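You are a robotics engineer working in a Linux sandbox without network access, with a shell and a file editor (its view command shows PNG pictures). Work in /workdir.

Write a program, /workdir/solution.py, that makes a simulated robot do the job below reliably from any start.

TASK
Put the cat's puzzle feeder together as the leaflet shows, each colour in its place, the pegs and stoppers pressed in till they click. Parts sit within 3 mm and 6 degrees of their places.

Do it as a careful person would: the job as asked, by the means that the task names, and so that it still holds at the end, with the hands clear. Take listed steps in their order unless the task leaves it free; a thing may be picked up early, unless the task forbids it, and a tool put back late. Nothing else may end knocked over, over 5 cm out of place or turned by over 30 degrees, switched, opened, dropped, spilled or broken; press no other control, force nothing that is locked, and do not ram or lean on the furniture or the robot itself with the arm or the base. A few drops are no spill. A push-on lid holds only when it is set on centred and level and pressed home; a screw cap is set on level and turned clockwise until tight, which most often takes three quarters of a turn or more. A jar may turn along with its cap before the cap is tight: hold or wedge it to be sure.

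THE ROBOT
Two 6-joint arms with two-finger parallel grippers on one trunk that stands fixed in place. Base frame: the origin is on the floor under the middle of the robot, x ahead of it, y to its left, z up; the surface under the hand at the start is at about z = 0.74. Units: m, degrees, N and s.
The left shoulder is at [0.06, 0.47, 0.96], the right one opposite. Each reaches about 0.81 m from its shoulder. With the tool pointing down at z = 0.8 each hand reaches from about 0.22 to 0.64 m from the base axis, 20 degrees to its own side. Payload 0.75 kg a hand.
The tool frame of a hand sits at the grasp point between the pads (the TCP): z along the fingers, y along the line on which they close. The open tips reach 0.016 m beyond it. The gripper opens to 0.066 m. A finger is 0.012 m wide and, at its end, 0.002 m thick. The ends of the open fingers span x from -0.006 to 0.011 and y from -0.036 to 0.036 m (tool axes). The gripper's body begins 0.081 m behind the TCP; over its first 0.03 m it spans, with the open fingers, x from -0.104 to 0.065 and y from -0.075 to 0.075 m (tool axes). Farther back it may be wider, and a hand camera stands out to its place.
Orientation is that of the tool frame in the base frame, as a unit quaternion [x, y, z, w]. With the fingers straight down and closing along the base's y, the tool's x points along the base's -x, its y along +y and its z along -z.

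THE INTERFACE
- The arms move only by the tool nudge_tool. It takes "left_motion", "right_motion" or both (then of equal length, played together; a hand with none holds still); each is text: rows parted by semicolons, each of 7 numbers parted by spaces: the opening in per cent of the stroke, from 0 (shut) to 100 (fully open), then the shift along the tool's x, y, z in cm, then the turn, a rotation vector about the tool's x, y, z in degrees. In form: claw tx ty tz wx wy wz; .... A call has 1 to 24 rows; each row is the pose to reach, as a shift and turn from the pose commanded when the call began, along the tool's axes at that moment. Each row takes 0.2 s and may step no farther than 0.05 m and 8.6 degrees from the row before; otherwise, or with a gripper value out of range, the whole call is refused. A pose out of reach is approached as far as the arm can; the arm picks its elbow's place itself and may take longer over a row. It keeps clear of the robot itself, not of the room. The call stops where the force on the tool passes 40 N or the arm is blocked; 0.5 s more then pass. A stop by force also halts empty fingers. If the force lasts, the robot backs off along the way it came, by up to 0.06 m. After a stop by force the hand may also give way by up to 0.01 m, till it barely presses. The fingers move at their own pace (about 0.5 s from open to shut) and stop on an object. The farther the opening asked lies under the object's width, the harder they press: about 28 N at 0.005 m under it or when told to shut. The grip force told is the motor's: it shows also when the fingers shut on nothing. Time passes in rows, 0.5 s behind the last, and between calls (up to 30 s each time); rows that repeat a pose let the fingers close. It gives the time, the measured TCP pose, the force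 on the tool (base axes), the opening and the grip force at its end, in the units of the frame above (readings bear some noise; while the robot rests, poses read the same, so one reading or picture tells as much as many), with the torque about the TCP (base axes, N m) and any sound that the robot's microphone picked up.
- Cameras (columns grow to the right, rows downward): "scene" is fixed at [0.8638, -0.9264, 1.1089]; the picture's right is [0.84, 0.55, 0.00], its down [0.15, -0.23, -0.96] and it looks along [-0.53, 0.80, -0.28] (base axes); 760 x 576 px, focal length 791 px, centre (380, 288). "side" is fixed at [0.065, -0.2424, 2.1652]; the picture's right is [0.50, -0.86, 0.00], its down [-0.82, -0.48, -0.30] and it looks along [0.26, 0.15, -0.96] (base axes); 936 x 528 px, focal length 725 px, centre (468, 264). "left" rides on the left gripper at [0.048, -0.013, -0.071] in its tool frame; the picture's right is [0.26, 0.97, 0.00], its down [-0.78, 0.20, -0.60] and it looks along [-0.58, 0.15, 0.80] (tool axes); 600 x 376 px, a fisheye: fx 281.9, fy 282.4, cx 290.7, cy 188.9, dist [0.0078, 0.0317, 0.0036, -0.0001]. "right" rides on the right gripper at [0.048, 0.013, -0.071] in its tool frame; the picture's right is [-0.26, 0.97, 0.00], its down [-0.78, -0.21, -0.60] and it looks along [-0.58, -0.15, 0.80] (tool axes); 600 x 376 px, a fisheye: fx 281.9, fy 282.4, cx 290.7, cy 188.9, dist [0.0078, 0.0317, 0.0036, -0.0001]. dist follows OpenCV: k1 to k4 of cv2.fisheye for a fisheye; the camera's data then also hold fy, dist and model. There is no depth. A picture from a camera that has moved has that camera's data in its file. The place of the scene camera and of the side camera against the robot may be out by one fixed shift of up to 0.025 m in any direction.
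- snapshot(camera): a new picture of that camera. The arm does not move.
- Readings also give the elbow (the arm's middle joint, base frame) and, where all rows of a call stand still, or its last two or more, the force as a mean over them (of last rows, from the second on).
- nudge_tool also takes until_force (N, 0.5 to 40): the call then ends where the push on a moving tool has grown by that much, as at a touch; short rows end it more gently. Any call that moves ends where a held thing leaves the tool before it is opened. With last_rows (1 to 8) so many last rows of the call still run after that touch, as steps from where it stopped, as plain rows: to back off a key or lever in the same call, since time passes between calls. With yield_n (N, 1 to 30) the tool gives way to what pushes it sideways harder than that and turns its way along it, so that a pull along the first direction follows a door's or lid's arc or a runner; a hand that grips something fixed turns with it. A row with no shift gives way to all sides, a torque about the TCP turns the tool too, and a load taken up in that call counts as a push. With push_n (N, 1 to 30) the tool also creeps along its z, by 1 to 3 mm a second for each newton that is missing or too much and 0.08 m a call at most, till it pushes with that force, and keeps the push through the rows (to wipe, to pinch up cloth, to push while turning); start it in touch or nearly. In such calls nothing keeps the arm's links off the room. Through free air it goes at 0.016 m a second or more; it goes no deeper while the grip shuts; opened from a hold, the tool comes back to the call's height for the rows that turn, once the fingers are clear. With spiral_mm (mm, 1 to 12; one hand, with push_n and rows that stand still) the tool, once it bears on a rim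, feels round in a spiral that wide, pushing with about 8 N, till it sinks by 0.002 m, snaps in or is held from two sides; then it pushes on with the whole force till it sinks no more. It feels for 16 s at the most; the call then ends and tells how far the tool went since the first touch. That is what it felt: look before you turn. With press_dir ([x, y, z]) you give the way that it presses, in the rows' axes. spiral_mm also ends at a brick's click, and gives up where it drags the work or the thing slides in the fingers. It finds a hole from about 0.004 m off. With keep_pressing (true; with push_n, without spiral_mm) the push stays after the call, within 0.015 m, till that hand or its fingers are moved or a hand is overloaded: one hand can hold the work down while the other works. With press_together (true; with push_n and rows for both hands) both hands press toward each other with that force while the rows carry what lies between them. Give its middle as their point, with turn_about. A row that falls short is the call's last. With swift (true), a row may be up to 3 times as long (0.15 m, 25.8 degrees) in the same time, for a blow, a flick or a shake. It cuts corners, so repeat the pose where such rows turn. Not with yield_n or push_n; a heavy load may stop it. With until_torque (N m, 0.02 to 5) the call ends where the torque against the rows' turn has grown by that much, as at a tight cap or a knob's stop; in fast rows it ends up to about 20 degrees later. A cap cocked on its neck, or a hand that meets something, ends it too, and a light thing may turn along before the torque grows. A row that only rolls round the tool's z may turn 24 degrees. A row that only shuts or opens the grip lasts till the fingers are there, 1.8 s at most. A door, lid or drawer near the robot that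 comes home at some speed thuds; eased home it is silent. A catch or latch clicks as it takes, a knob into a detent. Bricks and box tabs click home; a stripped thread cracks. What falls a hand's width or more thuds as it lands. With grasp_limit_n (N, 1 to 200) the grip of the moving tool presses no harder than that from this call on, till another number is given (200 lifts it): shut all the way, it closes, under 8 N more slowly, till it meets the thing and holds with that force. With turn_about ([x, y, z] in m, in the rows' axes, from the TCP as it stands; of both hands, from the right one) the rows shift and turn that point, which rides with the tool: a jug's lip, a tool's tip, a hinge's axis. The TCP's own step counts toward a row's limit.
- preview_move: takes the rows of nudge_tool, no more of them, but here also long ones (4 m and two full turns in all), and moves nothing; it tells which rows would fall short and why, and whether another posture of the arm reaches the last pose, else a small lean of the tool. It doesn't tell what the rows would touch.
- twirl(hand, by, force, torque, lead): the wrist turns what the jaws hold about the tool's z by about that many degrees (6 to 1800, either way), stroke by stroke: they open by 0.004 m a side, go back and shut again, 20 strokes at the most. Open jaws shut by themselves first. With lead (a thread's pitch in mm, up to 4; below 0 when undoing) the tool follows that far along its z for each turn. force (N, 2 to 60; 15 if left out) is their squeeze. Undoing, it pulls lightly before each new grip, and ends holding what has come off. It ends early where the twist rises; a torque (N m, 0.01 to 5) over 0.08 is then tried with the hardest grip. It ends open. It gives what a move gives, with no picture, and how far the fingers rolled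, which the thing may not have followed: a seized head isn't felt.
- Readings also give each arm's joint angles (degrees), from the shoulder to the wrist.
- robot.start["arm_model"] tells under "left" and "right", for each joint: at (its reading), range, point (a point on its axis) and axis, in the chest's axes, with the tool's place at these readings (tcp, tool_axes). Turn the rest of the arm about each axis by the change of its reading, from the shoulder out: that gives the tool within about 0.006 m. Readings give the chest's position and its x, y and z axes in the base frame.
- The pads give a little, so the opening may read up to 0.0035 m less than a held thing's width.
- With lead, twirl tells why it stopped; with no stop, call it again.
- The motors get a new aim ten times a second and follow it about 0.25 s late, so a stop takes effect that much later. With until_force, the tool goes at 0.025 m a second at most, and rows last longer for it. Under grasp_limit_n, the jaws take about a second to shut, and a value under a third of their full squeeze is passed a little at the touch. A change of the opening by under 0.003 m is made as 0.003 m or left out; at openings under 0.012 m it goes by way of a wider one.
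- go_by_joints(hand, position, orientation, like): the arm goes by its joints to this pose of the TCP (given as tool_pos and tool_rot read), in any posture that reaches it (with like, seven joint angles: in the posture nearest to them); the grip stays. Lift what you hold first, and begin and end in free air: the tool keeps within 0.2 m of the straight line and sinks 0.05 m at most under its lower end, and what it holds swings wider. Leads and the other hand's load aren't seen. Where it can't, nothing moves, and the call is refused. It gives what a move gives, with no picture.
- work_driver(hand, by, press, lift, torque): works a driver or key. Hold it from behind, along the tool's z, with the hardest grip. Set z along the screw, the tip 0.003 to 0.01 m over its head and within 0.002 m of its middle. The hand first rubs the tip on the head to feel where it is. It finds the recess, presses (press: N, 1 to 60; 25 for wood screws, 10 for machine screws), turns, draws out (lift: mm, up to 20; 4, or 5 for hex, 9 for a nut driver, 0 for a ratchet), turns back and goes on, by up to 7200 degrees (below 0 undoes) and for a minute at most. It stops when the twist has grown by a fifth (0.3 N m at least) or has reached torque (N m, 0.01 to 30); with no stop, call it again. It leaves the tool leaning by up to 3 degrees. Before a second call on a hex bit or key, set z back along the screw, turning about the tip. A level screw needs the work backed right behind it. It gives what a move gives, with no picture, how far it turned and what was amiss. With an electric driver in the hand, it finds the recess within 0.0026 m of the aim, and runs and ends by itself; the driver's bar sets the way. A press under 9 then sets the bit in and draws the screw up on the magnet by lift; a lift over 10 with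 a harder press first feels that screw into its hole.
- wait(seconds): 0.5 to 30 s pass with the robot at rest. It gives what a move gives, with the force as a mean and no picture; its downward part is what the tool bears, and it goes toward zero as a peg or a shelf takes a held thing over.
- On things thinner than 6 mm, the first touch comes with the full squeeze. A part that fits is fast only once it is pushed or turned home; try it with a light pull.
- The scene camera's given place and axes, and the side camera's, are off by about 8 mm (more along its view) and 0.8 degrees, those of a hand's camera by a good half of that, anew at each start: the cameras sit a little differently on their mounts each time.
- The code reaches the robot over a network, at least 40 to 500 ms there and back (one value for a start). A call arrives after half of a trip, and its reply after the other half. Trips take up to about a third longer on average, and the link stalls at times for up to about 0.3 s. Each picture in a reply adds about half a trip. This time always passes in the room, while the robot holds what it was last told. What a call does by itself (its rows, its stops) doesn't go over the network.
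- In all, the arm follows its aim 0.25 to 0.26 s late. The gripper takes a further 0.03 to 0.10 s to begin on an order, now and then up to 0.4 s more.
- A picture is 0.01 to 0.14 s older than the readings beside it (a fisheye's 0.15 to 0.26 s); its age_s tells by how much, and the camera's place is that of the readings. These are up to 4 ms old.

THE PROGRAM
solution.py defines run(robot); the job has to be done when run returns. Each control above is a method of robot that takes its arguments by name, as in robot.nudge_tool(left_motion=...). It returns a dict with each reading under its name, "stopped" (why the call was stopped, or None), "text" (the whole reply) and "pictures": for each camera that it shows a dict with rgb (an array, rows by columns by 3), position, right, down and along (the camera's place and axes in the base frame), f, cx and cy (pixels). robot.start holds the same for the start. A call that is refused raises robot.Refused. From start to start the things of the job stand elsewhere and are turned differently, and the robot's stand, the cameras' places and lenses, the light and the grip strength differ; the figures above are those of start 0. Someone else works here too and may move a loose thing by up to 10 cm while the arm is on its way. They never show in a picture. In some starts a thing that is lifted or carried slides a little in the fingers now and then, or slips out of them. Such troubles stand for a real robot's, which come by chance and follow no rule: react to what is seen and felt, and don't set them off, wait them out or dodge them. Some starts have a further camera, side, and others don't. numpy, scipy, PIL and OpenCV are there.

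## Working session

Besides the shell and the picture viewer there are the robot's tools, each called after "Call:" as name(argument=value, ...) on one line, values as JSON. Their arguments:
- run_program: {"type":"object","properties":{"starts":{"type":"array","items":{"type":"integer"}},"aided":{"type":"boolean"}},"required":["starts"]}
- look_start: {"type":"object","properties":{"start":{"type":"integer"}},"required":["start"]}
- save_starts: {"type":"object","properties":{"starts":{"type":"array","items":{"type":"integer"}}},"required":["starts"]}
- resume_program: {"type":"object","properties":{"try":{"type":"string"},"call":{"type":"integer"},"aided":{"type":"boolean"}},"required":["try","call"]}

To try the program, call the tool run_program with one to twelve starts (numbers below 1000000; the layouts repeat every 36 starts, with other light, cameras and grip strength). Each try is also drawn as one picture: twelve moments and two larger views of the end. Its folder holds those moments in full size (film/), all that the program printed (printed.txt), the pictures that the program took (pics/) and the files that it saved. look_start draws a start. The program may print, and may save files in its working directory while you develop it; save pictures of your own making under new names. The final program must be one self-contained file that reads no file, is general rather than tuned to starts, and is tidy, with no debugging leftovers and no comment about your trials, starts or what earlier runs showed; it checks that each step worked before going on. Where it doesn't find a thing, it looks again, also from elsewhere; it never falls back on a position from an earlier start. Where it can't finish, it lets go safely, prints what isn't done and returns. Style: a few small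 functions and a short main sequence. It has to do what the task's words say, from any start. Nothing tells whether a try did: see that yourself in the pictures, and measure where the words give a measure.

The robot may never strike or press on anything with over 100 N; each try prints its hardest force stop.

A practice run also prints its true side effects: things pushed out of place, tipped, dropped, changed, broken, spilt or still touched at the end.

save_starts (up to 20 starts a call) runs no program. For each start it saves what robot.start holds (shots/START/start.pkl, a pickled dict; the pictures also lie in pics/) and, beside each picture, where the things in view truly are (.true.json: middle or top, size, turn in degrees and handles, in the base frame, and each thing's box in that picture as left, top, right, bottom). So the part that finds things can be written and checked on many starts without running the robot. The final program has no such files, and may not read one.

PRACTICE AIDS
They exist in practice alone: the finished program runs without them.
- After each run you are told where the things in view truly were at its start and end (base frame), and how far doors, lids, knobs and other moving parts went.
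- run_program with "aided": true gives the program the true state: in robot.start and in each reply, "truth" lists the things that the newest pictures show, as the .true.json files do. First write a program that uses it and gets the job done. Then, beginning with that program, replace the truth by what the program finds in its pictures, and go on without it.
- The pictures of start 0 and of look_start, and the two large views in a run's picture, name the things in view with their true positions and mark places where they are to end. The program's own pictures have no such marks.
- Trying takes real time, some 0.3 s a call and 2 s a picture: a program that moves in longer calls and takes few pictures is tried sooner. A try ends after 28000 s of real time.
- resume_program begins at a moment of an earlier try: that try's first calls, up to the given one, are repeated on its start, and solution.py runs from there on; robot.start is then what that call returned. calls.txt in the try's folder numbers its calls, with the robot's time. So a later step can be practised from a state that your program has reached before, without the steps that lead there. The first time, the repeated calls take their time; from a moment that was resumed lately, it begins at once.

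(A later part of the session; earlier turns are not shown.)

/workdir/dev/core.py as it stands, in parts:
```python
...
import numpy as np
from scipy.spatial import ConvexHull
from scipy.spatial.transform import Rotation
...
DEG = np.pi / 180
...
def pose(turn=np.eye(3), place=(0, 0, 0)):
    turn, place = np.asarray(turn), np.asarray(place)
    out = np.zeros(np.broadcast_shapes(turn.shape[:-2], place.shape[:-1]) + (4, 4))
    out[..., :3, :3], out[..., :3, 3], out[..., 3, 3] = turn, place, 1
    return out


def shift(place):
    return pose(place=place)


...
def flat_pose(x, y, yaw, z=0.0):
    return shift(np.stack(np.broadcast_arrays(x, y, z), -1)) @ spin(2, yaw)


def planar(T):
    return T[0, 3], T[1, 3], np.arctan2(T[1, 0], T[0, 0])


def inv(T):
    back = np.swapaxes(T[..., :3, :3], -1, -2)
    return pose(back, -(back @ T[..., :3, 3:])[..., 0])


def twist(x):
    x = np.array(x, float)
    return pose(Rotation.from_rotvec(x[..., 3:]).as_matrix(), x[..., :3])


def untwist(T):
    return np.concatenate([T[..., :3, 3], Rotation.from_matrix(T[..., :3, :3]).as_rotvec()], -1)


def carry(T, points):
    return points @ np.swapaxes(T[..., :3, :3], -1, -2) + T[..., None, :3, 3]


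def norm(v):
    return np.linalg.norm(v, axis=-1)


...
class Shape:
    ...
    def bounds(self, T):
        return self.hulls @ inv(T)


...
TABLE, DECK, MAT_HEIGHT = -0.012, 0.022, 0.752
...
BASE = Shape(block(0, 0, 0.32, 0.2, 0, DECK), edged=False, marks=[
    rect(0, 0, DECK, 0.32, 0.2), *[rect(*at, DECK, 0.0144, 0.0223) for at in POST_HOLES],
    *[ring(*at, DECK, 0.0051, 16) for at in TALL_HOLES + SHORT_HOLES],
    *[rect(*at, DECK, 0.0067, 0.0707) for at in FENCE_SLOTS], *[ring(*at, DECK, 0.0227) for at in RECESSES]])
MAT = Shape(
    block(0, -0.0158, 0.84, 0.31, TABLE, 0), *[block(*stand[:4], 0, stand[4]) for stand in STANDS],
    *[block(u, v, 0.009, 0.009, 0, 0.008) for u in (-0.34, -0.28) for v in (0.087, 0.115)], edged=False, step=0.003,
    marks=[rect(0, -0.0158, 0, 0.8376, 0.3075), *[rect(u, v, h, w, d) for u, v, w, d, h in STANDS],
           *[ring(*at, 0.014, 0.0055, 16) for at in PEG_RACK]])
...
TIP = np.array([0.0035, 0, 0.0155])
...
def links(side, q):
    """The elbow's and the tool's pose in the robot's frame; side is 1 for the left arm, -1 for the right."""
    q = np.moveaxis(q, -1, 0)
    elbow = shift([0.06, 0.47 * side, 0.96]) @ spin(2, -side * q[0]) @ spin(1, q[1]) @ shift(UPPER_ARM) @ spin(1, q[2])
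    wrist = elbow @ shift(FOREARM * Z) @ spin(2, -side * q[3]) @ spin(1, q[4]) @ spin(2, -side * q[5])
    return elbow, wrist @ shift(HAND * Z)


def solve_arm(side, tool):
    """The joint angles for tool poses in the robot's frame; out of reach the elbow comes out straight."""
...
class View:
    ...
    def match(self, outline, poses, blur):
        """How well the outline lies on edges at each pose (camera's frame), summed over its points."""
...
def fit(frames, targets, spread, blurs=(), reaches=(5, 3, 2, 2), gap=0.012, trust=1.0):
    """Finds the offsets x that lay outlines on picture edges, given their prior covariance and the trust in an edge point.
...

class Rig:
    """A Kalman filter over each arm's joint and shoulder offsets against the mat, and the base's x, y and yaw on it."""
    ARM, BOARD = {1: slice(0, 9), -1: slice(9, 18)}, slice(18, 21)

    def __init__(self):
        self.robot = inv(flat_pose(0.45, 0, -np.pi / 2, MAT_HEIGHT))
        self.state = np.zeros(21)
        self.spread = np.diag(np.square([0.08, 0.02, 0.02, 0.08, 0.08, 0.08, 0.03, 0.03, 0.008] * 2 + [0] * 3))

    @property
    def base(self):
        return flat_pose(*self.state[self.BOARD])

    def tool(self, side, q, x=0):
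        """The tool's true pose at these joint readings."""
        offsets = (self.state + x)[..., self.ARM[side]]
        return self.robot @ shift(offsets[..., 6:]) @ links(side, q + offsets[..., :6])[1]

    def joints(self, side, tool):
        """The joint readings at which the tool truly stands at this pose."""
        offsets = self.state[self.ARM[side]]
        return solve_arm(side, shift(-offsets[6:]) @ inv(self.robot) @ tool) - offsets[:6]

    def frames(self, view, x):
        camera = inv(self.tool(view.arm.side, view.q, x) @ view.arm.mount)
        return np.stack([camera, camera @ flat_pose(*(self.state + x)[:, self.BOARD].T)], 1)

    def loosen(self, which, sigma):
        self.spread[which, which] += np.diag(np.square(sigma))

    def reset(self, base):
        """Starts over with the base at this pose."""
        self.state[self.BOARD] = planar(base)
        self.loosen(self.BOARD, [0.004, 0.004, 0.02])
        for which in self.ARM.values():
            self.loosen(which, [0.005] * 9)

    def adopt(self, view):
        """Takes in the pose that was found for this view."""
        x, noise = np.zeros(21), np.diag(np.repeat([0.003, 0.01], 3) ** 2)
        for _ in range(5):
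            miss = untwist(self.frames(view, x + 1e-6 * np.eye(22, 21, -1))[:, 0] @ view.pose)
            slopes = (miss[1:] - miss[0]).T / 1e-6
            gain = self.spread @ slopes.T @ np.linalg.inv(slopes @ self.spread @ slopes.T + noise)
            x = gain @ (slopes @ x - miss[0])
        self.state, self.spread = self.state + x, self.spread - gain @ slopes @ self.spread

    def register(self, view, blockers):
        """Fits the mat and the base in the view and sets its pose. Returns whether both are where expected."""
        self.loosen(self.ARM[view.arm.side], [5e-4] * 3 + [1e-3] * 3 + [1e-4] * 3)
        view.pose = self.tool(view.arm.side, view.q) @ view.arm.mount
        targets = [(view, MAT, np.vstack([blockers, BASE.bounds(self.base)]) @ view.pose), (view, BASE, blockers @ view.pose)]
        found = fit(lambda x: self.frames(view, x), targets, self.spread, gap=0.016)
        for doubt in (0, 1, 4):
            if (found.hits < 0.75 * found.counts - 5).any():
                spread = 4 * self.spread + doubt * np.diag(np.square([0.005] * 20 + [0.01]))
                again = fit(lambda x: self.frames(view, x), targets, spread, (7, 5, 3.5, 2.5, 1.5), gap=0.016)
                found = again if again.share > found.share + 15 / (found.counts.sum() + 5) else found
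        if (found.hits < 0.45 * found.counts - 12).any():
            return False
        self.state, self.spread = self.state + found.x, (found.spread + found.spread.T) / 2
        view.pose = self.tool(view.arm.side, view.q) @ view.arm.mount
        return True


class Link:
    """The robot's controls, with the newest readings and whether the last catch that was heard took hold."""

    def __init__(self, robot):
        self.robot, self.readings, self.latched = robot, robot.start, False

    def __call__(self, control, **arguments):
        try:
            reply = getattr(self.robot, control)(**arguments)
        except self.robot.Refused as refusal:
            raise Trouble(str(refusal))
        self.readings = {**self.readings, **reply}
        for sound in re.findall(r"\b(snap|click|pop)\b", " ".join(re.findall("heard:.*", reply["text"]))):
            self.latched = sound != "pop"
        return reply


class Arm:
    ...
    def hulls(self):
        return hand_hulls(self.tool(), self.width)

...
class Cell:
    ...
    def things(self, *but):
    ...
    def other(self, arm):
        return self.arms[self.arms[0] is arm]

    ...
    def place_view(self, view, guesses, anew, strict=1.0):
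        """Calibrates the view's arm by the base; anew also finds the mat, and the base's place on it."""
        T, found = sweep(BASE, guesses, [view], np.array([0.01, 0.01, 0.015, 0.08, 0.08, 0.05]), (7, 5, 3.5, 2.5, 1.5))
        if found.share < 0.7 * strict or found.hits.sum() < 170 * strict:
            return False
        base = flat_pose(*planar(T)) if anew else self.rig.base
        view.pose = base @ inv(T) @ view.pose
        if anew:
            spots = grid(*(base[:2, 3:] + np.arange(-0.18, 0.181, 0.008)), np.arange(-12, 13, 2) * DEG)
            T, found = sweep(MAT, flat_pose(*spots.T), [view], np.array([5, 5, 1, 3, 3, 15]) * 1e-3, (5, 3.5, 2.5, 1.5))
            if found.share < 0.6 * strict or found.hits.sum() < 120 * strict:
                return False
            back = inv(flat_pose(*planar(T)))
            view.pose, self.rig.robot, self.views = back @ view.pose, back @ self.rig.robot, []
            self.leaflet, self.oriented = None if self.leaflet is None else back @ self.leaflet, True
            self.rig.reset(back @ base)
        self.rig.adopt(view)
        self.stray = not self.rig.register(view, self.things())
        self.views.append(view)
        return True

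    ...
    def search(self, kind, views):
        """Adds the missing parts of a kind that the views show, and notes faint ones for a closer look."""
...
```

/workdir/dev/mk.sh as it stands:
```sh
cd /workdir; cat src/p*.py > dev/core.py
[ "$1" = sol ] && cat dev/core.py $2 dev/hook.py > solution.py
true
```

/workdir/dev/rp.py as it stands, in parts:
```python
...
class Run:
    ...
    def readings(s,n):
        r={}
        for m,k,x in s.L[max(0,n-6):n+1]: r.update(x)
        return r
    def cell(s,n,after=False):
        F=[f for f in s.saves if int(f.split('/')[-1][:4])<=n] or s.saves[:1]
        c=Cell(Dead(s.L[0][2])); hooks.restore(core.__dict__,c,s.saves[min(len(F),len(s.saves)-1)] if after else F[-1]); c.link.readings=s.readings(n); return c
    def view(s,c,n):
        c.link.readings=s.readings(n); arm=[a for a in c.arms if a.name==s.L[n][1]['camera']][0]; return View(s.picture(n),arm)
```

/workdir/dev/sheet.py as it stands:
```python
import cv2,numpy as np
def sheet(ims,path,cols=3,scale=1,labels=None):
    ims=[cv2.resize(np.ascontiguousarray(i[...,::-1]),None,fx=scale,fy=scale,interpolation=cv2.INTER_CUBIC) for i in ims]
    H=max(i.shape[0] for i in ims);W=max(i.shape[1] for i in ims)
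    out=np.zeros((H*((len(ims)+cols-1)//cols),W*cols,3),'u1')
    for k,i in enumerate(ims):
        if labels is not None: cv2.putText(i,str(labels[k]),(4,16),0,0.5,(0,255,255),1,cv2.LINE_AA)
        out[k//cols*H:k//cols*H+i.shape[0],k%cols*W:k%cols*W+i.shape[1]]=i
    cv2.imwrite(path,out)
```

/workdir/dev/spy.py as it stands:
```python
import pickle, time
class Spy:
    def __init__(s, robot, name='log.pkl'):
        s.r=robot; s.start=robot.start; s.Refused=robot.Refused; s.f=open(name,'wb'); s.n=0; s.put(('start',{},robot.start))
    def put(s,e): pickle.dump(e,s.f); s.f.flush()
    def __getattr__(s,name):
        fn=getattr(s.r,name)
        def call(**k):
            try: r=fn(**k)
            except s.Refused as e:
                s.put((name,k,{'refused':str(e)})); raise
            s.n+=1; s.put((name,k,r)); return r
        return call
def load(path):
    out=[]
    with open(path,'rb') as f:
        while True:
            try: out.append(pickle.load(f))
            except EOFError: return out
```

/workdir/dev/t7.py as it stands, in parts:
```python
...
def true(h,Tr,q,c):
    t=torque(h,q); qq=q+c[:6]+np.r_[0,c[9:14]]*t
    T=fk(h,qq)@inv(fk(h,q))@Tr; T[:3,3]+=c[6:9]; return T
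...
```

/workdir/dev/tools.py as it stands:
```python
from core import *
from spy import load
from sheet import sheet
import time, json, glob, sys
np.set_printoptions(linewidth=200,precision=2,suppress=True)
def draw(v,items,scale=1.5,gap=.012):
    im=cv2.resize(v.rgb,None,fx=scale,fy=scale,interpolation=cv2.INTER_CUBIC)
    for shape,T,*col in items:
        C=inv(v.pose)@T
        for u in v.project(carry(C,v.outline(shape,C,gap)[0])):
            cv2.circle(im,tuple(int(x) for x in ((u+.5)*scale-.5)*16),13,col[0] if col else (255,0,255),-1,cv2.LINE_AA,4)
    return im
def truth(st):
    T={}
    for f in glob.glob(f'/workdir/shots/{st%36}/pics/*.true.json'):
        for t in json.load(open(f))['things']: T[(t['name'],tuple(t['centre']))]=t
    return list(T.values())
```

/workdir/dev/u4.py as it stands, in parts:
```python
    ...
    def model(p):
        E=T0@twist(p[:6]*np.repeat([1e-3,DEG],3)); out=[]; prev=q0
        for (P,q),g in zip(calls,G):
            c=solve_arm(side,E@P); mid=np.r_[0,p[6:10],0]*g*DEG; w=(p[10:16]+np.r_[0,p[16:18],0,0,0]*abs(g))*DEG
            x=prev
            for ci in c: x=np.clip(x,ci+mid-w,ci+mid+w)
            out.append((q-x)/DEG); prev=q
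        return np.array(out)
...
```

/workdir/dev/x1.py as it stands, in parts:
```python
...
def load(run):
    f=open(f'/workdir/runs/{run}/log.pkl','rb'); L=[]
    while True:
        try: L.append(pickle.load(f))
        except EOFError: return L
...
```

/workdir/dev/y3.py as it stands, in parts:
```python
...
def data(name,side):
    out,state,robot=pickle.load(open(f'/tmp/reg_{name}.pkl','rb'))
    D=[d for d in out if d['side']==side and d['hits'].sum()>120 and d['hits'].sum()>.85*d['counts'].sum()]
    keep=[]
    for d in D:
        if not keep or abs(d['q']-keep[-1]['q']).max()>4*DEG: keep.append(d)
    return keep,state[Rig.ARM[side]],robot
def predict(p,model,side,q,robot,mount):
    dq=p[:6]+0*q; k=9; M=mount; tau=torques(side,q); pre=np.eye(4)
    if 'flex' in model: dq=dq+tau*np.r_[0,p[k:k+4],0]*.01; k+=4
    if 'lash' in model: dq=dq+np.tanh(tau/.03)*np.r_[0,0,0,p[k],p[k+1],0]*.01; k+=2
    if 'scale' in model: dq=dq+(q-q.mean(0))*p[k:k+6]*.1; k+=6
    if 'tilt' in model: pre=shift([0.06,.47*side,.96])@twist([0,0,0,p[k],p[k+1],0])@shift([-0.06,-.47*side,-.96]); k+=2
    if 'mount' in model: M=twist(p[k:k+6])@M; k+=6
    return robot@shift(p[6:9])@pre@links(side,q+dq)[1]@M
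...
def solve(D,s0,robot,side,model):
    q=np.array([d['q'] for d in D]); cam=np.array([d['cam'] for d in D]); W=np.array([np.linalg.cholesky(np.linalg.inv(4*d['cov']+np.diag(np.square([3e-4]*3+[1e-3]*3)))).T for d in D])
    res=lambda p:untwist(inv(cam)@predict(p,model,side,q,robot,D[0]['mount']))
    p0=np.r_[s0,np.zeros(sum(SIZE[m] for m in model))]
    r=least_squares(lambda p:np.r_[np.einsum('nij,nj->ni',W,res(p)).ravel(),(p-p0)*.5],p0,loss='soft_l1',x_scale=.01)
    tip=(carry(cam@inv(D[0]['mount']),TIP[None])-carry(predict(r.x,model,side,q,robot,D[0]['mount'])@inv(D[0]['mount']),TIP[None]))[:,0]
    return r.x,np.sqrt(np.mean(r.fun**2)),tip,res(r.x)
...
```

View /workdir/pics/a.png

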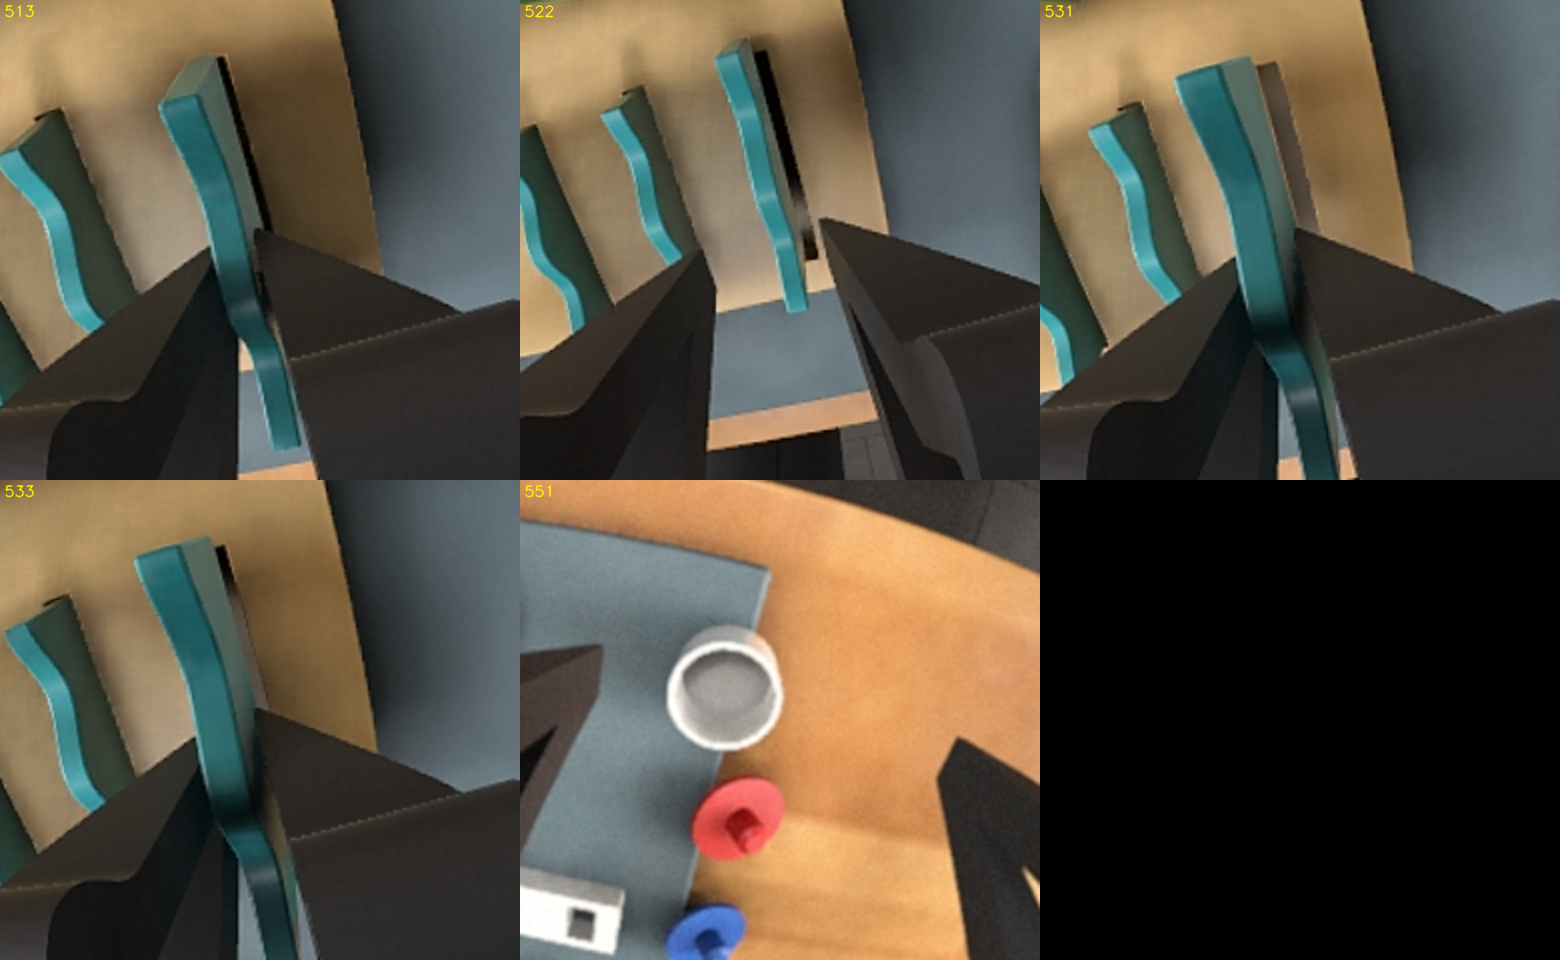

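```bash
cd /workdir/dev; cat > z2.py <<'E'
import re,glob,numpy as np
rows=[]
for f in sorted(glob.glob('/workdir/runs/014*/trace.txt')):
    L=open(f).read().split('\n'); kind=None; on=False
    for i,l in enumerate(L):
        if l[5:10]=='plan ': kind=re.match(r'plan (.*?) \[',l[5:]).group(1)
        if ' place ' in l: on='GOAL' in l or 'rack' in l
        P=lambda l:np.array(list(map(float,re.search(r'at \[(.*?)\]',l).group(1).split())))
        if on and ' grip ' in l and i+3<len(L) and ' at [' in L[i-1]+L[i-2] and ' at [' in L[i+1] and ' at [' in L[i+2]:
            h,e=P(L[i+1]),P(L[i+2]); z=e[2]
            for m in L[i+3:i+9]:
                if ' at [' in m and P(m)[2]<0.5: z=min(z,P(m)[2])
                elif 'TEXT' not in m: break
            ok=z<(-3.8 if 'cover' in kind else -8.5)
            rows.append((kind.split()[-1],h,e,ok))
for k in ('post','fence','well','peg','stopper','cover'):
    R=[r for r in rows if r[0]==k and r[1][2]<6]
    print(k,len(R),'ok',sum(r[3] for r in R))
    print('  ok  ',' '.join('%.1f'%np.hypot(*r[1][:2]) for r in sorted(R,key=lambda r:np.hypot(*r[1][:2])) if r[3]))
    print('  fail',' '.join('%.1f'%np.hypot(*r[1][:2]) for r in sorted(R,key=lambda r:np.hypot(*r[1][:2])) if not r[3]))
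H=np.array([r[1] for r in rows if r[1][2]<6]); print(H.mean(0),H.std(0))
E=np.array([r[2] for r in rows if r[3] and r[0] in('post','stopper','fence','drum')]); print(E.mean(0),E.std(0))
E
python z2.py
```

```text
post 59 ok 21
  ok   0.0 0.2 0.3 0.4 0.5 0.6 0.7 0.9 0.9 0.9 0.9 0.9 1.0 1.0 1.0 1.1 1.2 1.2 1.4 1.4 2.8
  fail 0.1 0.2 0.2 0.3 0.4 0.5 0.5 0.5 0.5 0.6 0.8 0.8 0.9 0.9 0.9 0.9 1.0 1.1 1.2 1.2 1.3 1.3 1.3 1.4 1.5 1.6 1.6 1.7 1.7 1.7 1.9 1.9 2.1 2.1 2.3 2.4 2.5 2.6
fence 20 ok 8
  ok   0.1 0.6 0.9 0.9 0.9 0.9 1.2 1.3
  fail 0.4 0.5 0.5 0.6 0.7 0.8 0.9 1.2 1.4 1.4 1.5 1.6
well 25 ok 7
  ok   0.1 0.5 0.8 0.8 0.9 0.9 1.4
  fail 0.1 0.4 0.7 0.7 0.8 0.8 0.8 0.9 1.1 1.2 1.2 1.3 1.5 1.6 1.7 1.9 1.9 2.1
peg 60 ok 18
  ok   0.2 0.3 0.4 0.5 0.5 0.7 0.7 0.8 0.8 0.9 0.9 1.0 1.2 1.2 1.6 1.8 2.1 2.3
  fail 0.2 0.2 0.3 0.4 0.4 0.4 0.4 0.5 0.5 0.6 0.7 0.7 0.7 0.8 0.8 0.8 0.9 0.9 0.9 0.9 1.0 1.0 1.0 1.0 1.1 1.1 1.1 1.1 1.2 1.2 1.3 1.3 1.3 1.4 1.4 1.5 1.5 1.6 1.8 2.0 2.7 2.9
stopper 15 ok 9
  ok   0.4 0.4 0.6 0.6 0.7 0.8 0.9 1.1 1.2
  fail 0.7 0.7 0.8 1.1 1.3 1.4
cover 12 ok 6
  ok   0.2 0.5 0.7 1.1 1.2 1.3
  fail 0.1 0.3 0.4 0.7 1.1 1.6
[-0.0445 -0.168   2.441 ] [0.88032366 0.74322002 1.11261808]
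[-0.2        -0.35531915 -6.60638298] [0.70680582 0.70674818 1.11877674]
```

```bash
cd /workdir/dev; cat > z3.py <<'E'
from tools import *
out=[]
for d in sorted(glob.glob('/workdir/runs/014*')):
    L=load(d+'/log.pkl'); last=dict(L[0][2])
    for n,(m,k,r) in enumerate(L[1:],1):
        if m=='nudge_tool' and len(k)==1:
            name,text=list(k.items())[0]; rows=np.array([x.split() for x in text.split(';')],float); h=name[:-7]
            if abs(rows[:,1:]).max()<1e-3:
                out.append((rows[0,0]>0,*(np.array(r[h+'_tool_pos'])-last[h+'_tool_pos'])*1e3))
        last.update(r)
out=np.array(out)
for o in (0,1):
    a=out[out[:,0]==o,1:]; print(o,len(a),np.percentile(np.linalg.norm(a,axis=1),[10,25,50,75,90]).round(2)); print(np.percentile(a[:,2],[10,25,50,75,90]).round(2))
E
python z3.py; sed -n 1,60p probe9.py | cut -c1-200; ls ../runs/013_start72; head -c 1500 ../runs/013_start72/printed.txt
```

```text
0 164 [0.51 0.73 1.08 1.49 1.94]
[-1.2  -0.8  -0.4  -0.1   0.27]
1 176 [0.14 0.24 0.51 0.96 1.3 ]
[-0.5 -0.2  0.   0.1  0.3]


def run(robot):
    import pickle
    cell=Cell(robot); D=[]; [a.anchor() for a in cell.arms]
    for a,(x,y,hd,ln) in zip(cell.arms+cell.arms,((.5,-.1,50,40),(.5,.08,-40,-10),(.38,-.25,30,10),(.42,.2,-60,60))):
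        a.anchor(); cell.use(a)
        def go(o):
            T=links(a.side,o)[1]; q0,o0=a.q,a.order; a.order=o
            like=np.degrees(np.insert(o,2,0)).tolist()
            r=robot.go_by_joints(hand=a.name,position=T[:3,3].tolist(),orientation=Rotation.from_matrix(T[:3,:3]).as_quat().tolist(),like=like); a.read(r)
            D.append(dict(s=a.side,q0=q0,o0=o0,o=o,q=a.q,want=want,t=r['time_s'],F=r[a.name+'_contact_force']))
        T0=aim((x,y,.9),hd,ln); want=solve_arm(a.side,shift(.02*Z)@T0); go(want)
        for rep in range(8):
            side=RNG.normal(size=3)*[.001,.001,0]
            for h in (.012,.008,.005,.003,.003,-.002):
                want=solve_arm(a.side,shift(side+h*Z)@T0); way=want-a.q
                lag=np.where(abs(way)<.03*DEG,a.q-a.order,np.where(way>0,*a.lags(want)[::-1])); q0=a.q
                go(want-lag)
                a.bias+=.5*np.clip(a.q-want,-.5*DEG,.5*DEG)*[way<-.03*DEG,way>.03*DEG]
    pickle.dump(D,open('D.pkl','wb'))
calls.txt
film
film.png
log.pkl
pics
printed.txt
solution.py
trace.txt
v
well straight ++++++++-+
well tilted +++--
well spiral ++++
 | calls 225 troubles 0 real 619 cpu 18
```

```bash
cd /workdir; python - <<'E'
import json,glob
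f=sorted(glob.glob('shots/0/pics/*right*.true.json'))[0]; d=json.load(open(f)); print(str(d)[:900])
E
tail -c 2600 runs/013_start72/solution.py
```

```text
{'time_s': 0.0, 'things': [{'name': 'puzzle feeder base', 'centre': [0.445, -0.056, 0.763], 'size': [0.32, 0.2, 0.022], 'yaw': -89.0, 'tilt': 0, 'foot_top_z': [0.752, 0.774], 'box': [131, 44, 453, 230]}, {'name': 'wavy fence', 'centre': [0.365, -0.302, 0.771], 'size': [0.006, 0.07, 0.039], 'yaw': -89.0, 'tilt': 0, 'foot_top_z': [0.752, 0.791], 'box': [59, 99, 109, 168]}, {'name': 'wavy fence', 'centre': [0.365, -0.348, 0.771], 'size': [0.006, 0.07, 0.039], 'yaw': -89.0, 'tilt': 0, 'foot_top_z': [0.752, 0.791], 'box': [36, 110, 85, 175]}, {'name': 'wavy fence', 'centre': [0.366, -0.394, 0.771], 'size': [0.006, 0.07, 0.039], 'yaw': -89.0, 'tilt': 0, 'foot_top_z': [0.752, 0.791], 'box': [17, 120, 64, 181]}, {'name': 'treat well', 'centre': [0.472, 0.359, 0.767], 'size': [0.044, 0.044, 0.03], 'yaw': -180.0, 'tilt': 0, 'foot_top_z': [0.752, 0.782], 'box': [561, 116, 590, 145]}, {'name': 'trea
        if not fit_part(cell, kind, goal):
                print("not done:", kind.name)
    for arm in cell.arms:
        cell.park(arm)


LIMIT = 1300
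def run(robot):
    import os
    st = int(os.getcwd().split('start')[-1])
    cell = Cell(robot); cell.orient(); cell.find_leaflet()
    kind = KIT[(0, 5, 6)[st // 36 % 3]]; goal = kind.goals[-1 if kind is KIT[5] else 0]
    find_parts(cell, kind)
    part, legs, stops = plan(cell, [p for p in cell.parts if p.kind is kind], cell.rig.base @ goal)
    take(cell, part, legs[0]); arm = legs[0].arm
    P, opening, final = hover(cell, arm, stops, lambda: cell.rig.base @ goal)
    half = {'post': (0.0069, 0.0109), 'fence': (0.003, 0.035), 'well': (0.0155, 0.0155)}[kind.name]
    tilt = np.radians({'post': (7, 5), 'fence': (7, 3), 'well': (5, 5)}[kind.name]); back = np.array({'post': (1.5, 1.5), 'fence': (1, 2), 'well': (1.5, 1.5)}[kind.name]) * 1e-3
    def straight(o):
        return P.enter(shift(o))
    def spiral(o):
        P.line_up(shift(o)); d = -arm.tool()[2, :3]
        stopped = arm.call(robot.nudge_tool, **{arm.name + '_motion': '0 0 0 0 0 0 0;0 0 0 0 0 0 0'}, push_n=4, spiral_mm=4, press_dir=d.tolist())
        arm.anchor(); return P.height() < P.entry - 0.004
    def tilted(o):
        c = np.array([*half, 0]); s = np.array([*back, 0])
        def A(k, off): return shift(o + off + c) @ twist([0, 0, 0, -k * tilt[1], k * tilt[0], 0]) @ shift(-c)
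        P.line_up(A(1, -s))
        arm.step(P.tool(P.entry - 0.003, A(1, -s)))
        push = np.array([0.8, 0.8, -0.5])
        arm.step(P.tool(P.entry - 0.003, A(1, 0.3 * s)), push, P.at())
        arm.step(P.tool(P.entry - 0.004, A(0, 0.3 * s)), push, P.at())
        arm.step(P.tool(P.entry - 0.007, A(0, 0 * s)))
        return P.height() < P.entry - 0.004
    offs = [(0, 0), (.8, 0), (-.8, 0), (0, .8), (0, -.8), (1.6, 0), (-1.6, 0), (0, 1.6), (0, -1.6)]
    for f, some in ((straight, offs + offs[:1]), (tilted, offs[:1] + offs[5:]), (spiral, offs[5:])):
        out = ''
        for o in some:
            log('--', f.__name__, o)
            try: ok = f(np.array([*o, 0]) * 1e-3)
            except Trouble as t: log('TROUBLE', t); ok = False
            log('   ->', ok); out += '+' if ok else '-'
            arm.glide(shift((P.entry + 0.012 - P.height()) * Z) @ arm.tool()); check_hold(cell, arm)
        print(kind.name, f.__name__, out)


# ======== development hooks
import sys as _sys, time as _time, pickle as _pickle, os as _os, traceback as _tb, functools as _ft
_sys.path.insert(0, '/workdir/dev')
import hooks as _hooks
run = _hooks.install(globals())
```

```bash
cd /workdir; cp -r src /workdir/dev/src014; cp dev/core.py dev/core014.py; python - <<'E'
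s=open('src/p4_arm.py').read()
a,b=s.index('class Rig:'),s.index('class Link:')
new='''class Rig:
    """A Kalman filter over the base's x, y and yaw on the mat and over four errors of each arm, six numbers each:
    those of its stand, of its joints and of its tool, and a passing one that fades as the posture changes."""
    PASSING = np.repeat([0.0012, 0.004], 3)

    def __init__(self):
        self.robot, self.state, self.postures = inv(flat_pose(0.45, 0, -np.pi / 2, MAT_HEIGHT)), np.zeros(51), {}
        self.spread = self.noise(0, [0.03, 0.03, 0.008, 0.008, 0.008, 0.01], [0.08, 0.02, 0.02, 0.08, 0.08, 0.08], np.repeat([0.002, 0.01], 3))

    @staticmethod
    def noise(base, stand=0, joints=0, tool=0):
        arm = [np.broadcast_to(sigma, 6) for sigma in (stand, joints, tool, 0)]
        return np.diag(np.concatenate([base * np.array([1, 1, 5]), *arm, *arm]) ** 2)

    @staticmethod
    def errors(side, state):
        return np.split(state[..., 3:27] if side > 0 else state[..., 27:], 4, -1)

    @property
    def base(self):
        return flat_pose(*self.state[:3])

    def tool(self, side, q, x=0):
        """The tool's true pose at these joint readings."""
        stand, joints, tool, passing = self.errors(side, self.state + x)
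        return self.robot @ twist(stand) @ links(side, q + joints)[1] @ twist(tool + passing)

    def joints(self, side, T):
        """The joint readings at which the tool truly stands at this pose."""
        stand, joints, tool, passing = self.errors(side, self.state)
        return solve_arm(side, inv(self.robot @ twist(stand)) @ T @ inv(twist(tool + passing))) - joints

    def camera(self, view):
        """The view's pose as the filter has it, and how that and the base's pose change with the state."""
        poses = self.tool(view.arm.side, view.q, 1e-6 * np.eye(52, 51, -1)) @ view.arm.mount
        return poses[0], np.vstack([untwist(inv(poses[0]) @ poses[1:]).T / 1e-6, np.eye(3, 51)])

    def jolt(self, base, mat=0):
        """Allows for the base and the mat to have moved by about so much."""
        self.spread = self.spread + self.noise(base, mat * np.array([1, 1, 0, 0, 0, 2]))

    def fade(self, side, q):
        kept, which = np.ones(51), self.errors(side, np.arange(51))[3]
        kept[which] = 0.98 * np.exp(-norm(q - self.postures.get(side, np.inf)) / (40 * DEG))
        self.state, self.spread, self.postures[side] = kept * self.state, np.outer(kept, kept) * self.spread, q
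        self.spread[which, which] += (1 - kept[which] ** 2) * self.PASSING ** 2
        self.jolt(3e-5, 3e-5)

    def gain(self, slopes):
        return np.linalg.solve(slopes @ self.spread @ slopes.T, slopes @ self.spread).T

    def adopt(self, view, base):
        """Takes over the poses that were found for the view and the base."""
        self.state[:3] = planar(base)
        self.fade(view.arm.side, view.q)
        for _ in range(5):
            camera, slopes = self.camera(view)
            self.state = self.state + self.gain(slopes)[:, :6] @ untwist(inv(camera) @ view.pose)

    def register(self, view, blockers):
        """Fits the mat and the base in the view and sets its pose. Returns whether both are where expected."""
        def frames(x):
            camera = inv(view.pose @ twist(x[:, :6]))
            return np.stack([camera @ shift(x[:, 9:]), camera @ flat_pose(*(self.state[:3] + x[:, 6:9]).T)], 1)

        def attempt(spread, wider, blurs):
            prior = block_diag(slopes @ spread @ slopes.T, np.eye(3) * 4e-4 ** 2)
            return fit(frames, targets, wider * prior, blurs, gap=0.016, trust=1 / wider), spread

        self.fade(view.arm.side, view.q)
        view.pose, slopes = self.camera(view)
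        targets = [(view, MAT, np.vstack([blockers, BASE.bounds(self.base)]) @ view.pose), (view, BASE, blockers @ view.pose)]
        found, spread = attempt(self.spread, 1, ())
        for moved, least in ((0, 0.5), (0.004, 0.75)):
            if (found.hits < 0.75 * found.counts - 5).any():
                again, doubt = attempt(self.spread + self.noise(moved, [moved / 2] * 2 + [0] * 3 + [moved]), 3, (7, 5, 3.5, 2.5, 1.5))
                if again.share > max(least, found.share + 20 / (found.counts.sum() + 5)):
                    found, spread = again, doubt
        if (found.hits < 0.45 * found.counts - 12).any():
            return False
        self.spread = spread
        gain = self.gain(slopes)
        rest = np.eye(51) - gain @ slopes
        self.state, self.spread = self.state + gain @ found.x[:9], rest @ spread @ rest.T + gain @ found.spread[:9, :9] @ gain.T
        view.pose = self.camera(view)[0]
        return True


'''
s=s[:a]+new+s[b:]
open('src/p4_arm.py','w').write(s)
s=open('src/p1_geometry.py').read()
s=s.replace("from scipy.spatial import ConvexHull","from scipy.linalg import block_diag\nfrom scipy.spatial import ConvexHull")
open('src/p1_geometry.py','w').write(s)
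s=open('src/p6_cell.py').read()
s=s.replace('''            self.rig.reset(back @ base)
        self.rig.adopt(view)
''','''            base = back @ base
            self.rig.jolt(0.004, 0.005)
        self.rig.adopt(view, base)
''')
open('src/p6_cell.py','w').write(s)
E
sh dev/mk.sh; cd dev; cat tools.py | head -30; cat > z4.py <<'E'
"Replays the snapshots of an old run through the new filter."
from rp import *
import core014
for name in sys.argv[1:]:
    R=Run(name); d=pickle.load(open(R.saves[0],'rb'))['rig']; rig=Rig(); rig.robot=d['robot']; s=d['state']
    rig.state[:3]=s[18:]; rig.jolt(.002)
    for side,sl in ((1,slice(0,9)),(-1,slice(9,18))):
        st,jo,_,_=Rig.errors(side,rig.state); st[:3]=s[sl][6:]; jo[:]=s[sl][:6]
    rig.spread=rig.spread*.1; inn=[]; notes=[]; b0=rig.state[:3].copy(); sh=[]; last=0
    for n in R.snaps:
        c=R.cell(n); old=core014.Rig(); old.__dict__.update(c.rig.__dict__); c.rig=rig
        for a in c.arms: a.rig=rig
        if any(R.L[i][0]=='go_by_joints' for i in range(last,n)): rig.jolt(2e-4)
        if any('spiral_mm' in R.L[i][1] for i in range(last,n)): rig.jolt(1.5e-3)
        last=n; v=R.view(c,n); T0=v.arm.tool(v.q); b=rig.state[:3].copy(); F=[]
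        of=core.fit; core.fit=lambda *a,**k:(F.append(of(*a,**k)),F[-1])[1]
        ok=rig.register(v,np.vstack([c.things(),c.other(v.arm).hulls()])); core.fit=of
        e=norm(carry(v.arm.tool(v.q),TIP[None])-carry(T0,TIP[None]))[0]*1e3; db=(rig.state[:3]-b)*[1e3,1e3,57.3]
        f=max(F,key=lambda f:f.share); inn.append(e); sh.append(len(F))
        if not ok or e>4 or abs(db).max()>1.2: notes.append('%d%s e%.0f b%.1f %d/%d,%d/%d n%d'%(n,'' if ok else ' STRAY',e,abs(db).max(),f.hits[0],f.counts[0],f.hits[1],f.counts[1],len(F)))
    print(name,len(inn),'innov',np.percentile(inn,[50,75,90,97]).round(1),'retries',np.mean(np.array(sh)>1).round(2),'base',((rig.state[:3]-b0)*[1e3,1e3,57.3]).round(1),'|',' | '.join(notes),flush=True)
E
export OMP_NUM_THREADS=1 OPENBLAS_NUM_THREADS=1; (time python z4.py 014_start180 014_start196 014_start181 014_start185) > /tmp/o1 2>&1 & python z4.py 014_start204 014_start188 014_start208 014_start183 > /tmp/o2 2>&1; wait; cat /tmp/o1 /tmp/o2 | cut -c1-900
```

```text
from core import *
from spy import load
from sheet import sheet
import time, json, glob, sys
np.set_printoptions(linewidth=200,precision=2,suppress=True)
def draw(v,items,scale=1.5,gap=.012):
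    im=cv2.resize(v.rgb,None,fx=scale,fy=scale,interpolation=cv2.INTER_CUBIC)
    for shape,T,*col in items:
        C=inv(v.pose)@T
        for u in v.project(carry(C,v.outline(shape,C,gap)[0])):
            cv2.circle(im,tuple(int(x) for x in ((u+.5)*scale-.5)*16),13,col[0] if col else (255,0,255),-1,cv2.LINE_AA,4)
    return im
def truth(st):
    T={}
    for f in glob.glob(f'/workdir/shots/{st%36}/pics/*.true.json'):
        for t in json.load(open(f))['things']: T[(t['name'],tuple(t['centre']))]=t
    return list(T.values())
014_start180 205 innov [0.9 1.7 2.5 3.3] retries 0.19 base [ 0.1 -0.   0.1] | 82 e6 b0.2 120/148,248/261 n2 | 143 STRAY e1 b0.0 33/129,132/185 n3 | 145 STRAY e0 b0.0 46/137,113/164 n3 | 368 e5 b0.4 85/119,77/150 n3 | 372 e2 b1.5 87/119,111/131 n3 | 378 e1 b1.4 92/119,124/139 n3 | 391 e1 b1.5 97/126,188/203 n2 | 666 STRAY e0 b0.0 38/38,56/155 n3
014_start196 326 innov [0.8 1.6 2.9 4.6] retries 0.18 base [0.7 0.6 0. ] | 247 STRAY e0 b0.0 109/145,14/42 n3 | 393 e4 b0.1 67/85,176/210 n2 | 636 e5 b0.0 46/73,119/160 n3 | 640 STRAY e0 b0.0 63/103,82/187 n3 | 644 e8 b0.3 62/94,93/176 n3 | 679 STRAY e0 b0.0 41/69,68/156 n3 | 726 e4 b0.1 82/103,243/269 n2 | 730 e5 b0.6 98/102,187/274 n3 | 772 STRAY e0 b0.0 111/204,72/168 n3 | 807 STRAY e0 b0.0 73/93,117/218 n3 | 834 e4 b0.2 38/72,105/134 n3 | 849 e5 b0.3 43/51,133/171 n2 | 873 e5 b0.3 41/70,83/139 n3 | 890 e3 b2.3 47/47,164/197 n2 | 893 e2 b1.3 276/296,223/235 n1 | 921 STRAY e0 b0.0 61/72,78/124 n3 | 965 e5 b0.3 24/24,92/122 n2 | 969 STRAY e0 b0.0 36/53,62/132 n3 | 1011 e5 b0.4 79/103,91/137 n3 | 1061 STRAY e0 b0.0 30/35,142/348 n3 | 1082 e5 b0.2 44/51,306/330 n1 | 1091 e5 b0.1 67/89,291/293 n1 | 1102 e5 b0.2 47/68,220/258 n1 | 1106 STRAY e0 b0.0 44/75,118/268 n3 | 1113 e4 b0.1 96/112,19
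014_start181 410 innov [0.8 1.  1.3 1.8] retries 0.0 base [-0.1  0.2 -0. ] | 
014_start185 250 innov [0.7 1.  1.4 1.8] retries 0.16 base [-0.  -0.1 -0.2] | 

real	0m48.314s
user	0m47.173s
sys	0m0.523s
014_start204 122 innov [0.7 1.  1.8 3.8] retries 0.07 base [ 0.3 -0.   0.1] | 60 e5 b0.2 66/66,203/268 n2 | 69 e4 b0.2 64/64,273/291 n1 | 80 e4 b0.1 115/116,145/187 n3 | 117 e4 b0.4 155/181,153/177 n1
014_start188 234 innov [0.8 1.5 2.4 3.6] retries 0.16 base [0.5 0.2 0. ] | 173 e4 b0.1 126/126,137/137 n1 | 453 e5 b0.3 55/60,326/331 n1 | 463 e3 b1.5 62/62,313/329 n1 | 487 e5 b0.2 74/75,256/270 n2 | 513 STRAY e0 b0.0 59/86,59/181 n3 | 580 e5 b0.1 87/87,184/232 n2 | 623 STRAY e0 b0.0 47/87,71/150 n3 | 688 STRAY e0 b0.0 34/34,104/247 n3 | 736 STRAY e0 b0.0 59/97,61/114 n3 | 801 STRAY e0 b0.0 35/78,48/152 n3 | 842 STRAY e0 b0.0 34/90,46/106 n3
014_start208 118 innov [0.4 0.9 1.3 1.7] retries 0.2 base [-0.5 -0.2  0.1] | 
014_start183 424 innov [0.7 1.  1.4 1.9] retries 0.03 base [-0.1  0.1 -0. ] | 392 e1 b1.3 230/239,36/45 n1
```

```bash
cd /workdir/dev; cat > z5.py <<'E'
"Joint-space residuals of single-view registrations against the best constant model."
from y3 import *
for name,side,a,b in (('014_start188',-1,436,545),('014_start196',-1,1070,1150)):
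    out,state,robot=pickle.load(open(f'/tmp/reg_{name}.pkl','rb'))
    D,s0,robot=data(name,side); model=['tilt','mount']; p=solve(D,s0,robot,side,model)[0]
    print(name,[d['n'] for d in out][-1])
    for d in out:
        if d['side']==side and a<=d['n']<=b and d['hits'].sum()>120:
            P=predict(p,model,side,d['q'][None]+1e-6*np.eye(7,6,-1),robot,d['mount']); J=untwist(inv(P[0])@P[1:]).T/1e-6
            r=untwist(inv(P[0])@d['cam']); tip=(carry(d['cam']@inv(d['mount']),TIP[None])-carry(P[0]@inv(d['mount']),TIP[None]))[0]
            print(d['n'],'w%2.0f'%(d['width']*1e3),(d['q']/DEG).round(),'dq',(np.linalg.solve(J,r)/DEG).round(1),'tip',(tip*1e3).round(1),int(d['hits'].sum()),int(d['counts'].sum()))
E
python z5.py
```

```text
Traceback (most recent call last):
  File "/workdir/dev/z5.py", line 5, in <module>
    D,s0,robot=data(name,side); model=['tilt','mount']; p=solve(D,s0,robot,side,model)[0]
               ~~~~^^^^^^^^^^^
  File "/workdir/dev/y3.py", line 17, in data
    return keep,state[Rig.ARM[side]],robot
                      ^^^^^^^
AttributeError: type object 'Rig' has no attribute 'ARM'
```

```bash
cd /workdir/dev; sed -i 's/state\[Rig.ARM\[side\]\]/state[slice(0,9) if side>0 else slice(9,18)]/' y3.py; python z5.py | cut -c1-150
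```

```text
014_start188 930
439 w22 [19. 27. 97.  4. 68. 18.] dq [ 0.  -0.1  0.1 -0.  -0.1  0. ] tip [ 0.  -0.4 -0. ] 246 247
444 w 5 [ 19.  26. 100.   5.  66.  17.] dq [ 0.  -0.1  0.2 -0.  -0.2  0.2] tip [-0.  -0.5  0.1] 224 224
447 w 5 [  50.   48.   58.   -7.   70. -126.] dq [-0.1  0.  -0.1  0.1  0.  -0.1] tip [ 0.1  0.3 -0. ] 382 396
449 w 5 [  50.   49.   60.  -10.   66. -125.] dq [-0.2  0.1 -0.6  0.5  0.6 -0.3] tip [0.2 0.9 1.7] 359 400
453 w 5 [  50.   49.   59.   -9.   67. -126.] dq [-0.1  0.2  0.2  0.2 -0.2 -0.2] tip [ 1.  -0.5 -3.3] 384 392
457 w 5 [  50.   48.   60.   -9.   66. -125.] dq [-0.1  0.3  0.1  0.2 -0.1 -0.2] tip [ 1.  -0.3 -3.6] 383 392
463 w 5 [  50.   49.   60.   -9.   66. -125.] dq [-0.2 -0.   0.1  0.  -0.2 -0.2] tip [0.8 1.8 0. ] 382 394
470 w23 [  51.   45.   60.  -10.   70. -124.] dq [-0.1  0.1 -0.2  0.2  0.1 -0.2] tip [-0.   0.6  0. ] 399 418
473 w23 [31. 29. 92.  4. 65. 30.] dq [ 0.  -0.1  0.1 -0.1 -0.1  0.1] tip [ 0.  -0.3  0.2] 380 381
478 w 5 [31. 29. 93.  4. 63. 30.] dq [ 0.1 -0.   0.  -0.1 -0.   0.1] tip [-0.2 -0.2  0.1] 313 317
481 w 5 [  46.   45.   63.   -3.   71. -132.] dq [-0.1  0.2 -0.4  0.2  0.3 -0.3] tip [0.  0.5 0. ] 342 358
483 w 5 [  46.   47.   64.   -4.   69. -131.] dq [-0.1 -0.1 -0.4  0.2  0.3 -0.4] tip [-0.8  1.   3. ] 321 343
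487 w 5 [  45.   46.   64.   -3.   69. -131.] dq [-0.1  0.3 -0.2  0.1 -0.  -0.2] tip [-0.1  0.2 -2.3] 326 344
496 w23 [  46.   42.   64.   -3.   73. -131.] dq [-0.1  0.1 -0.2  0.1  0.1 -0.2] tip [-0.1  0.3 -0.2] 325 332
499 w23 [ 27.  22. 103.   1.  56.  28.] dq [ 0.1 -0.  -0.  -0.1  0.   0.1] tip [-0.1  0.   0.2] 310 311
504 w 5 [ 27.  23. 104.   1.  55.  28.] dq [ 0.1 -0.   0.  -0.2 -0.   0.2] tip [-0.3 -0.2  0. ] 252 257
507 w 5 [  41.   41.   70.    1.   71. -138.] dq [-0.1  0.2 -0.2  0.2  0.2 -0.2] tip [ 0.   0.3 -0.4] 289 308
509 w 5 [  41.   43.   69.    1.   70. -138.] dq [-0.1 -0.1 -0.1  0.2  0.3 -0.2] tip [ 0.2 -0.2  1.2] 257 269
513 w 5 [  41.   43.   69.    1.   70. -137.] dq [-0.1  0.6 -0.1  0.1  0.1 -0.2] tip [ 0.9 -0.9 -5.2] 257 271
522 w23 [  41.   40.   68.    1.   73. -138.] dq [-0.1  0.2 -0.3  0.2  0.2 -0.2] tip [-0.   0.5 -0.3] 308 309
524 w23 [  43.   38.   74.   -4.   66. -134.] dq [-0.1  0.2 -0.4  0.4  0.3 -0.3] tip [-0.1  0.4 -0.2] 291 293
529 w 5 [  43.   39.   73.   -5.   65. -134.] dq [-0.1  0.  -0.1  0.2  0.  -0.2] tip [-0.   0.2 -0.1] 263 273
531 w 5 [  42.   39.   73.   -3.   66. -135.] dq [-0.1  0.1 -0.1  0.2  0.1 -0.3] tip [ 0.3  0.3 -0.3] 285 288
533 w 5 [  43.   41.   74.   -4.   64. -134.] dq [-0.2  0.1 -0.2  0.4  0.2 -0.6] tip [0.2 0.6 0.4] 247 253
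540 w23 [  43.   38.   74.   -3.   67. -134.] dq [-0.1  0.2 -0.3  0.3  0.3 -0.4] tip [-0.1  0.4 -0.4] 264 292
014_start196 1100
1073 w22 [ 27.  14. 116.  -1.  51.  23.] dq [ 0.  -0.1  0.1 -0.1 -0.  -0.1] tip [ 0.4 -0.2  0.2] 356 366
1078 w 5 [ 27.  15. 118.  -1.  49.  24.] dq [ 0.1 -0.2  0.3 -0.3 -0.3  0. ] tip [ 0.5 -0.2  0.1] 251 266
1080 w 5 [45. 36. 79. -1. 66. 42.] dq [ 0.1 -0.2  0.4 -0.1 -0.2  0.1] tip [ 0.5 -1.   0.3] 384 421
1082 w 5 [45. 38. 80. -1. 63. 42.] dq [ 0.2 -0.9  0.6 -0.5 -0.3  0.4] tip [0.  0.3 5.3] 344 381
1091 w23 [45. 35. 79. -1. 67. 42.] dq [ 0.1 -0.3  0.5 -0.2 -0.5  0.2] tip [ 0.3 -0.6  0.1] 343 373
1093 w23 [ 12.  13. 119.   0.  54.   8.] dq [ 0.1 -0.   0.  -0.1 -0.   0.1] tip [-0.1  0.   0.1] 232 238
1100 w 5 [41. 34. 83.  2. 68. 36.] dq [ 0.3 -0.6  1.1 -0.5 -1.1  0.4] tip [ 0.3 -1.3  0.1] 287 336
```

```bash
cd /workdir/dev; cat > z6.py <<'E'
from tools import *
for d in sorted(glob.glob('/workdir/runs/014*')):
    L=load(d+'/log.pkl'); out={'go_by_joints':[],'nudge_tool':[]}
    for n in range(2,len(L)-1):
        (m,k,r),(m2,k2,r2)=L[n],L[n+1]
        if m2=='snapshot' and m in out:
            h=k2['camera']; p=r2['pictures'][h]
            if (k.get('hand')==h or h+'_motion' in k) and h+'_tool_pos' in r2:
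                out[m].append((r['time_s']-L[n-1][2]['time_s'],r2['time_s']-r['time_s'],p['age_s'],1e3*norm(np.array(r2[h+'_tool_pos'])-r[h+'_tool_pos'])))
    print(d[-3:],*[(m[:2],np.percentile(np.array(o),[10,50,90],axis=0).T.round(2).tolist()) for m,o in out.items() if o])
print(L[n+1][2].keys(), [x[2]['text'] for x in L if x[0]=='snapshot'][3][:600])
E
python z6.py
```

```text
180
181
183
185
188
196
204
208
dict_keys(['stopped', 'text', 'time_s', 'left_tool_pos', 'left_tool_rot', 'left_contact_force', 'left_wrist_torque', 'left_grip_width', 'left_grasp_force', 'left_joint angles', 'left_elbow', 'right_tool_pos', 'right_tool_rot', 'right_contact_force', 'right_wrist_torque', 'right_grip_width', 'right_grasp_force', 'right_joint angles', 'right_elbow', "left joints allow a turn about the tool's z of", 'chest position', 'chest axes', 'pictures']) taken
```

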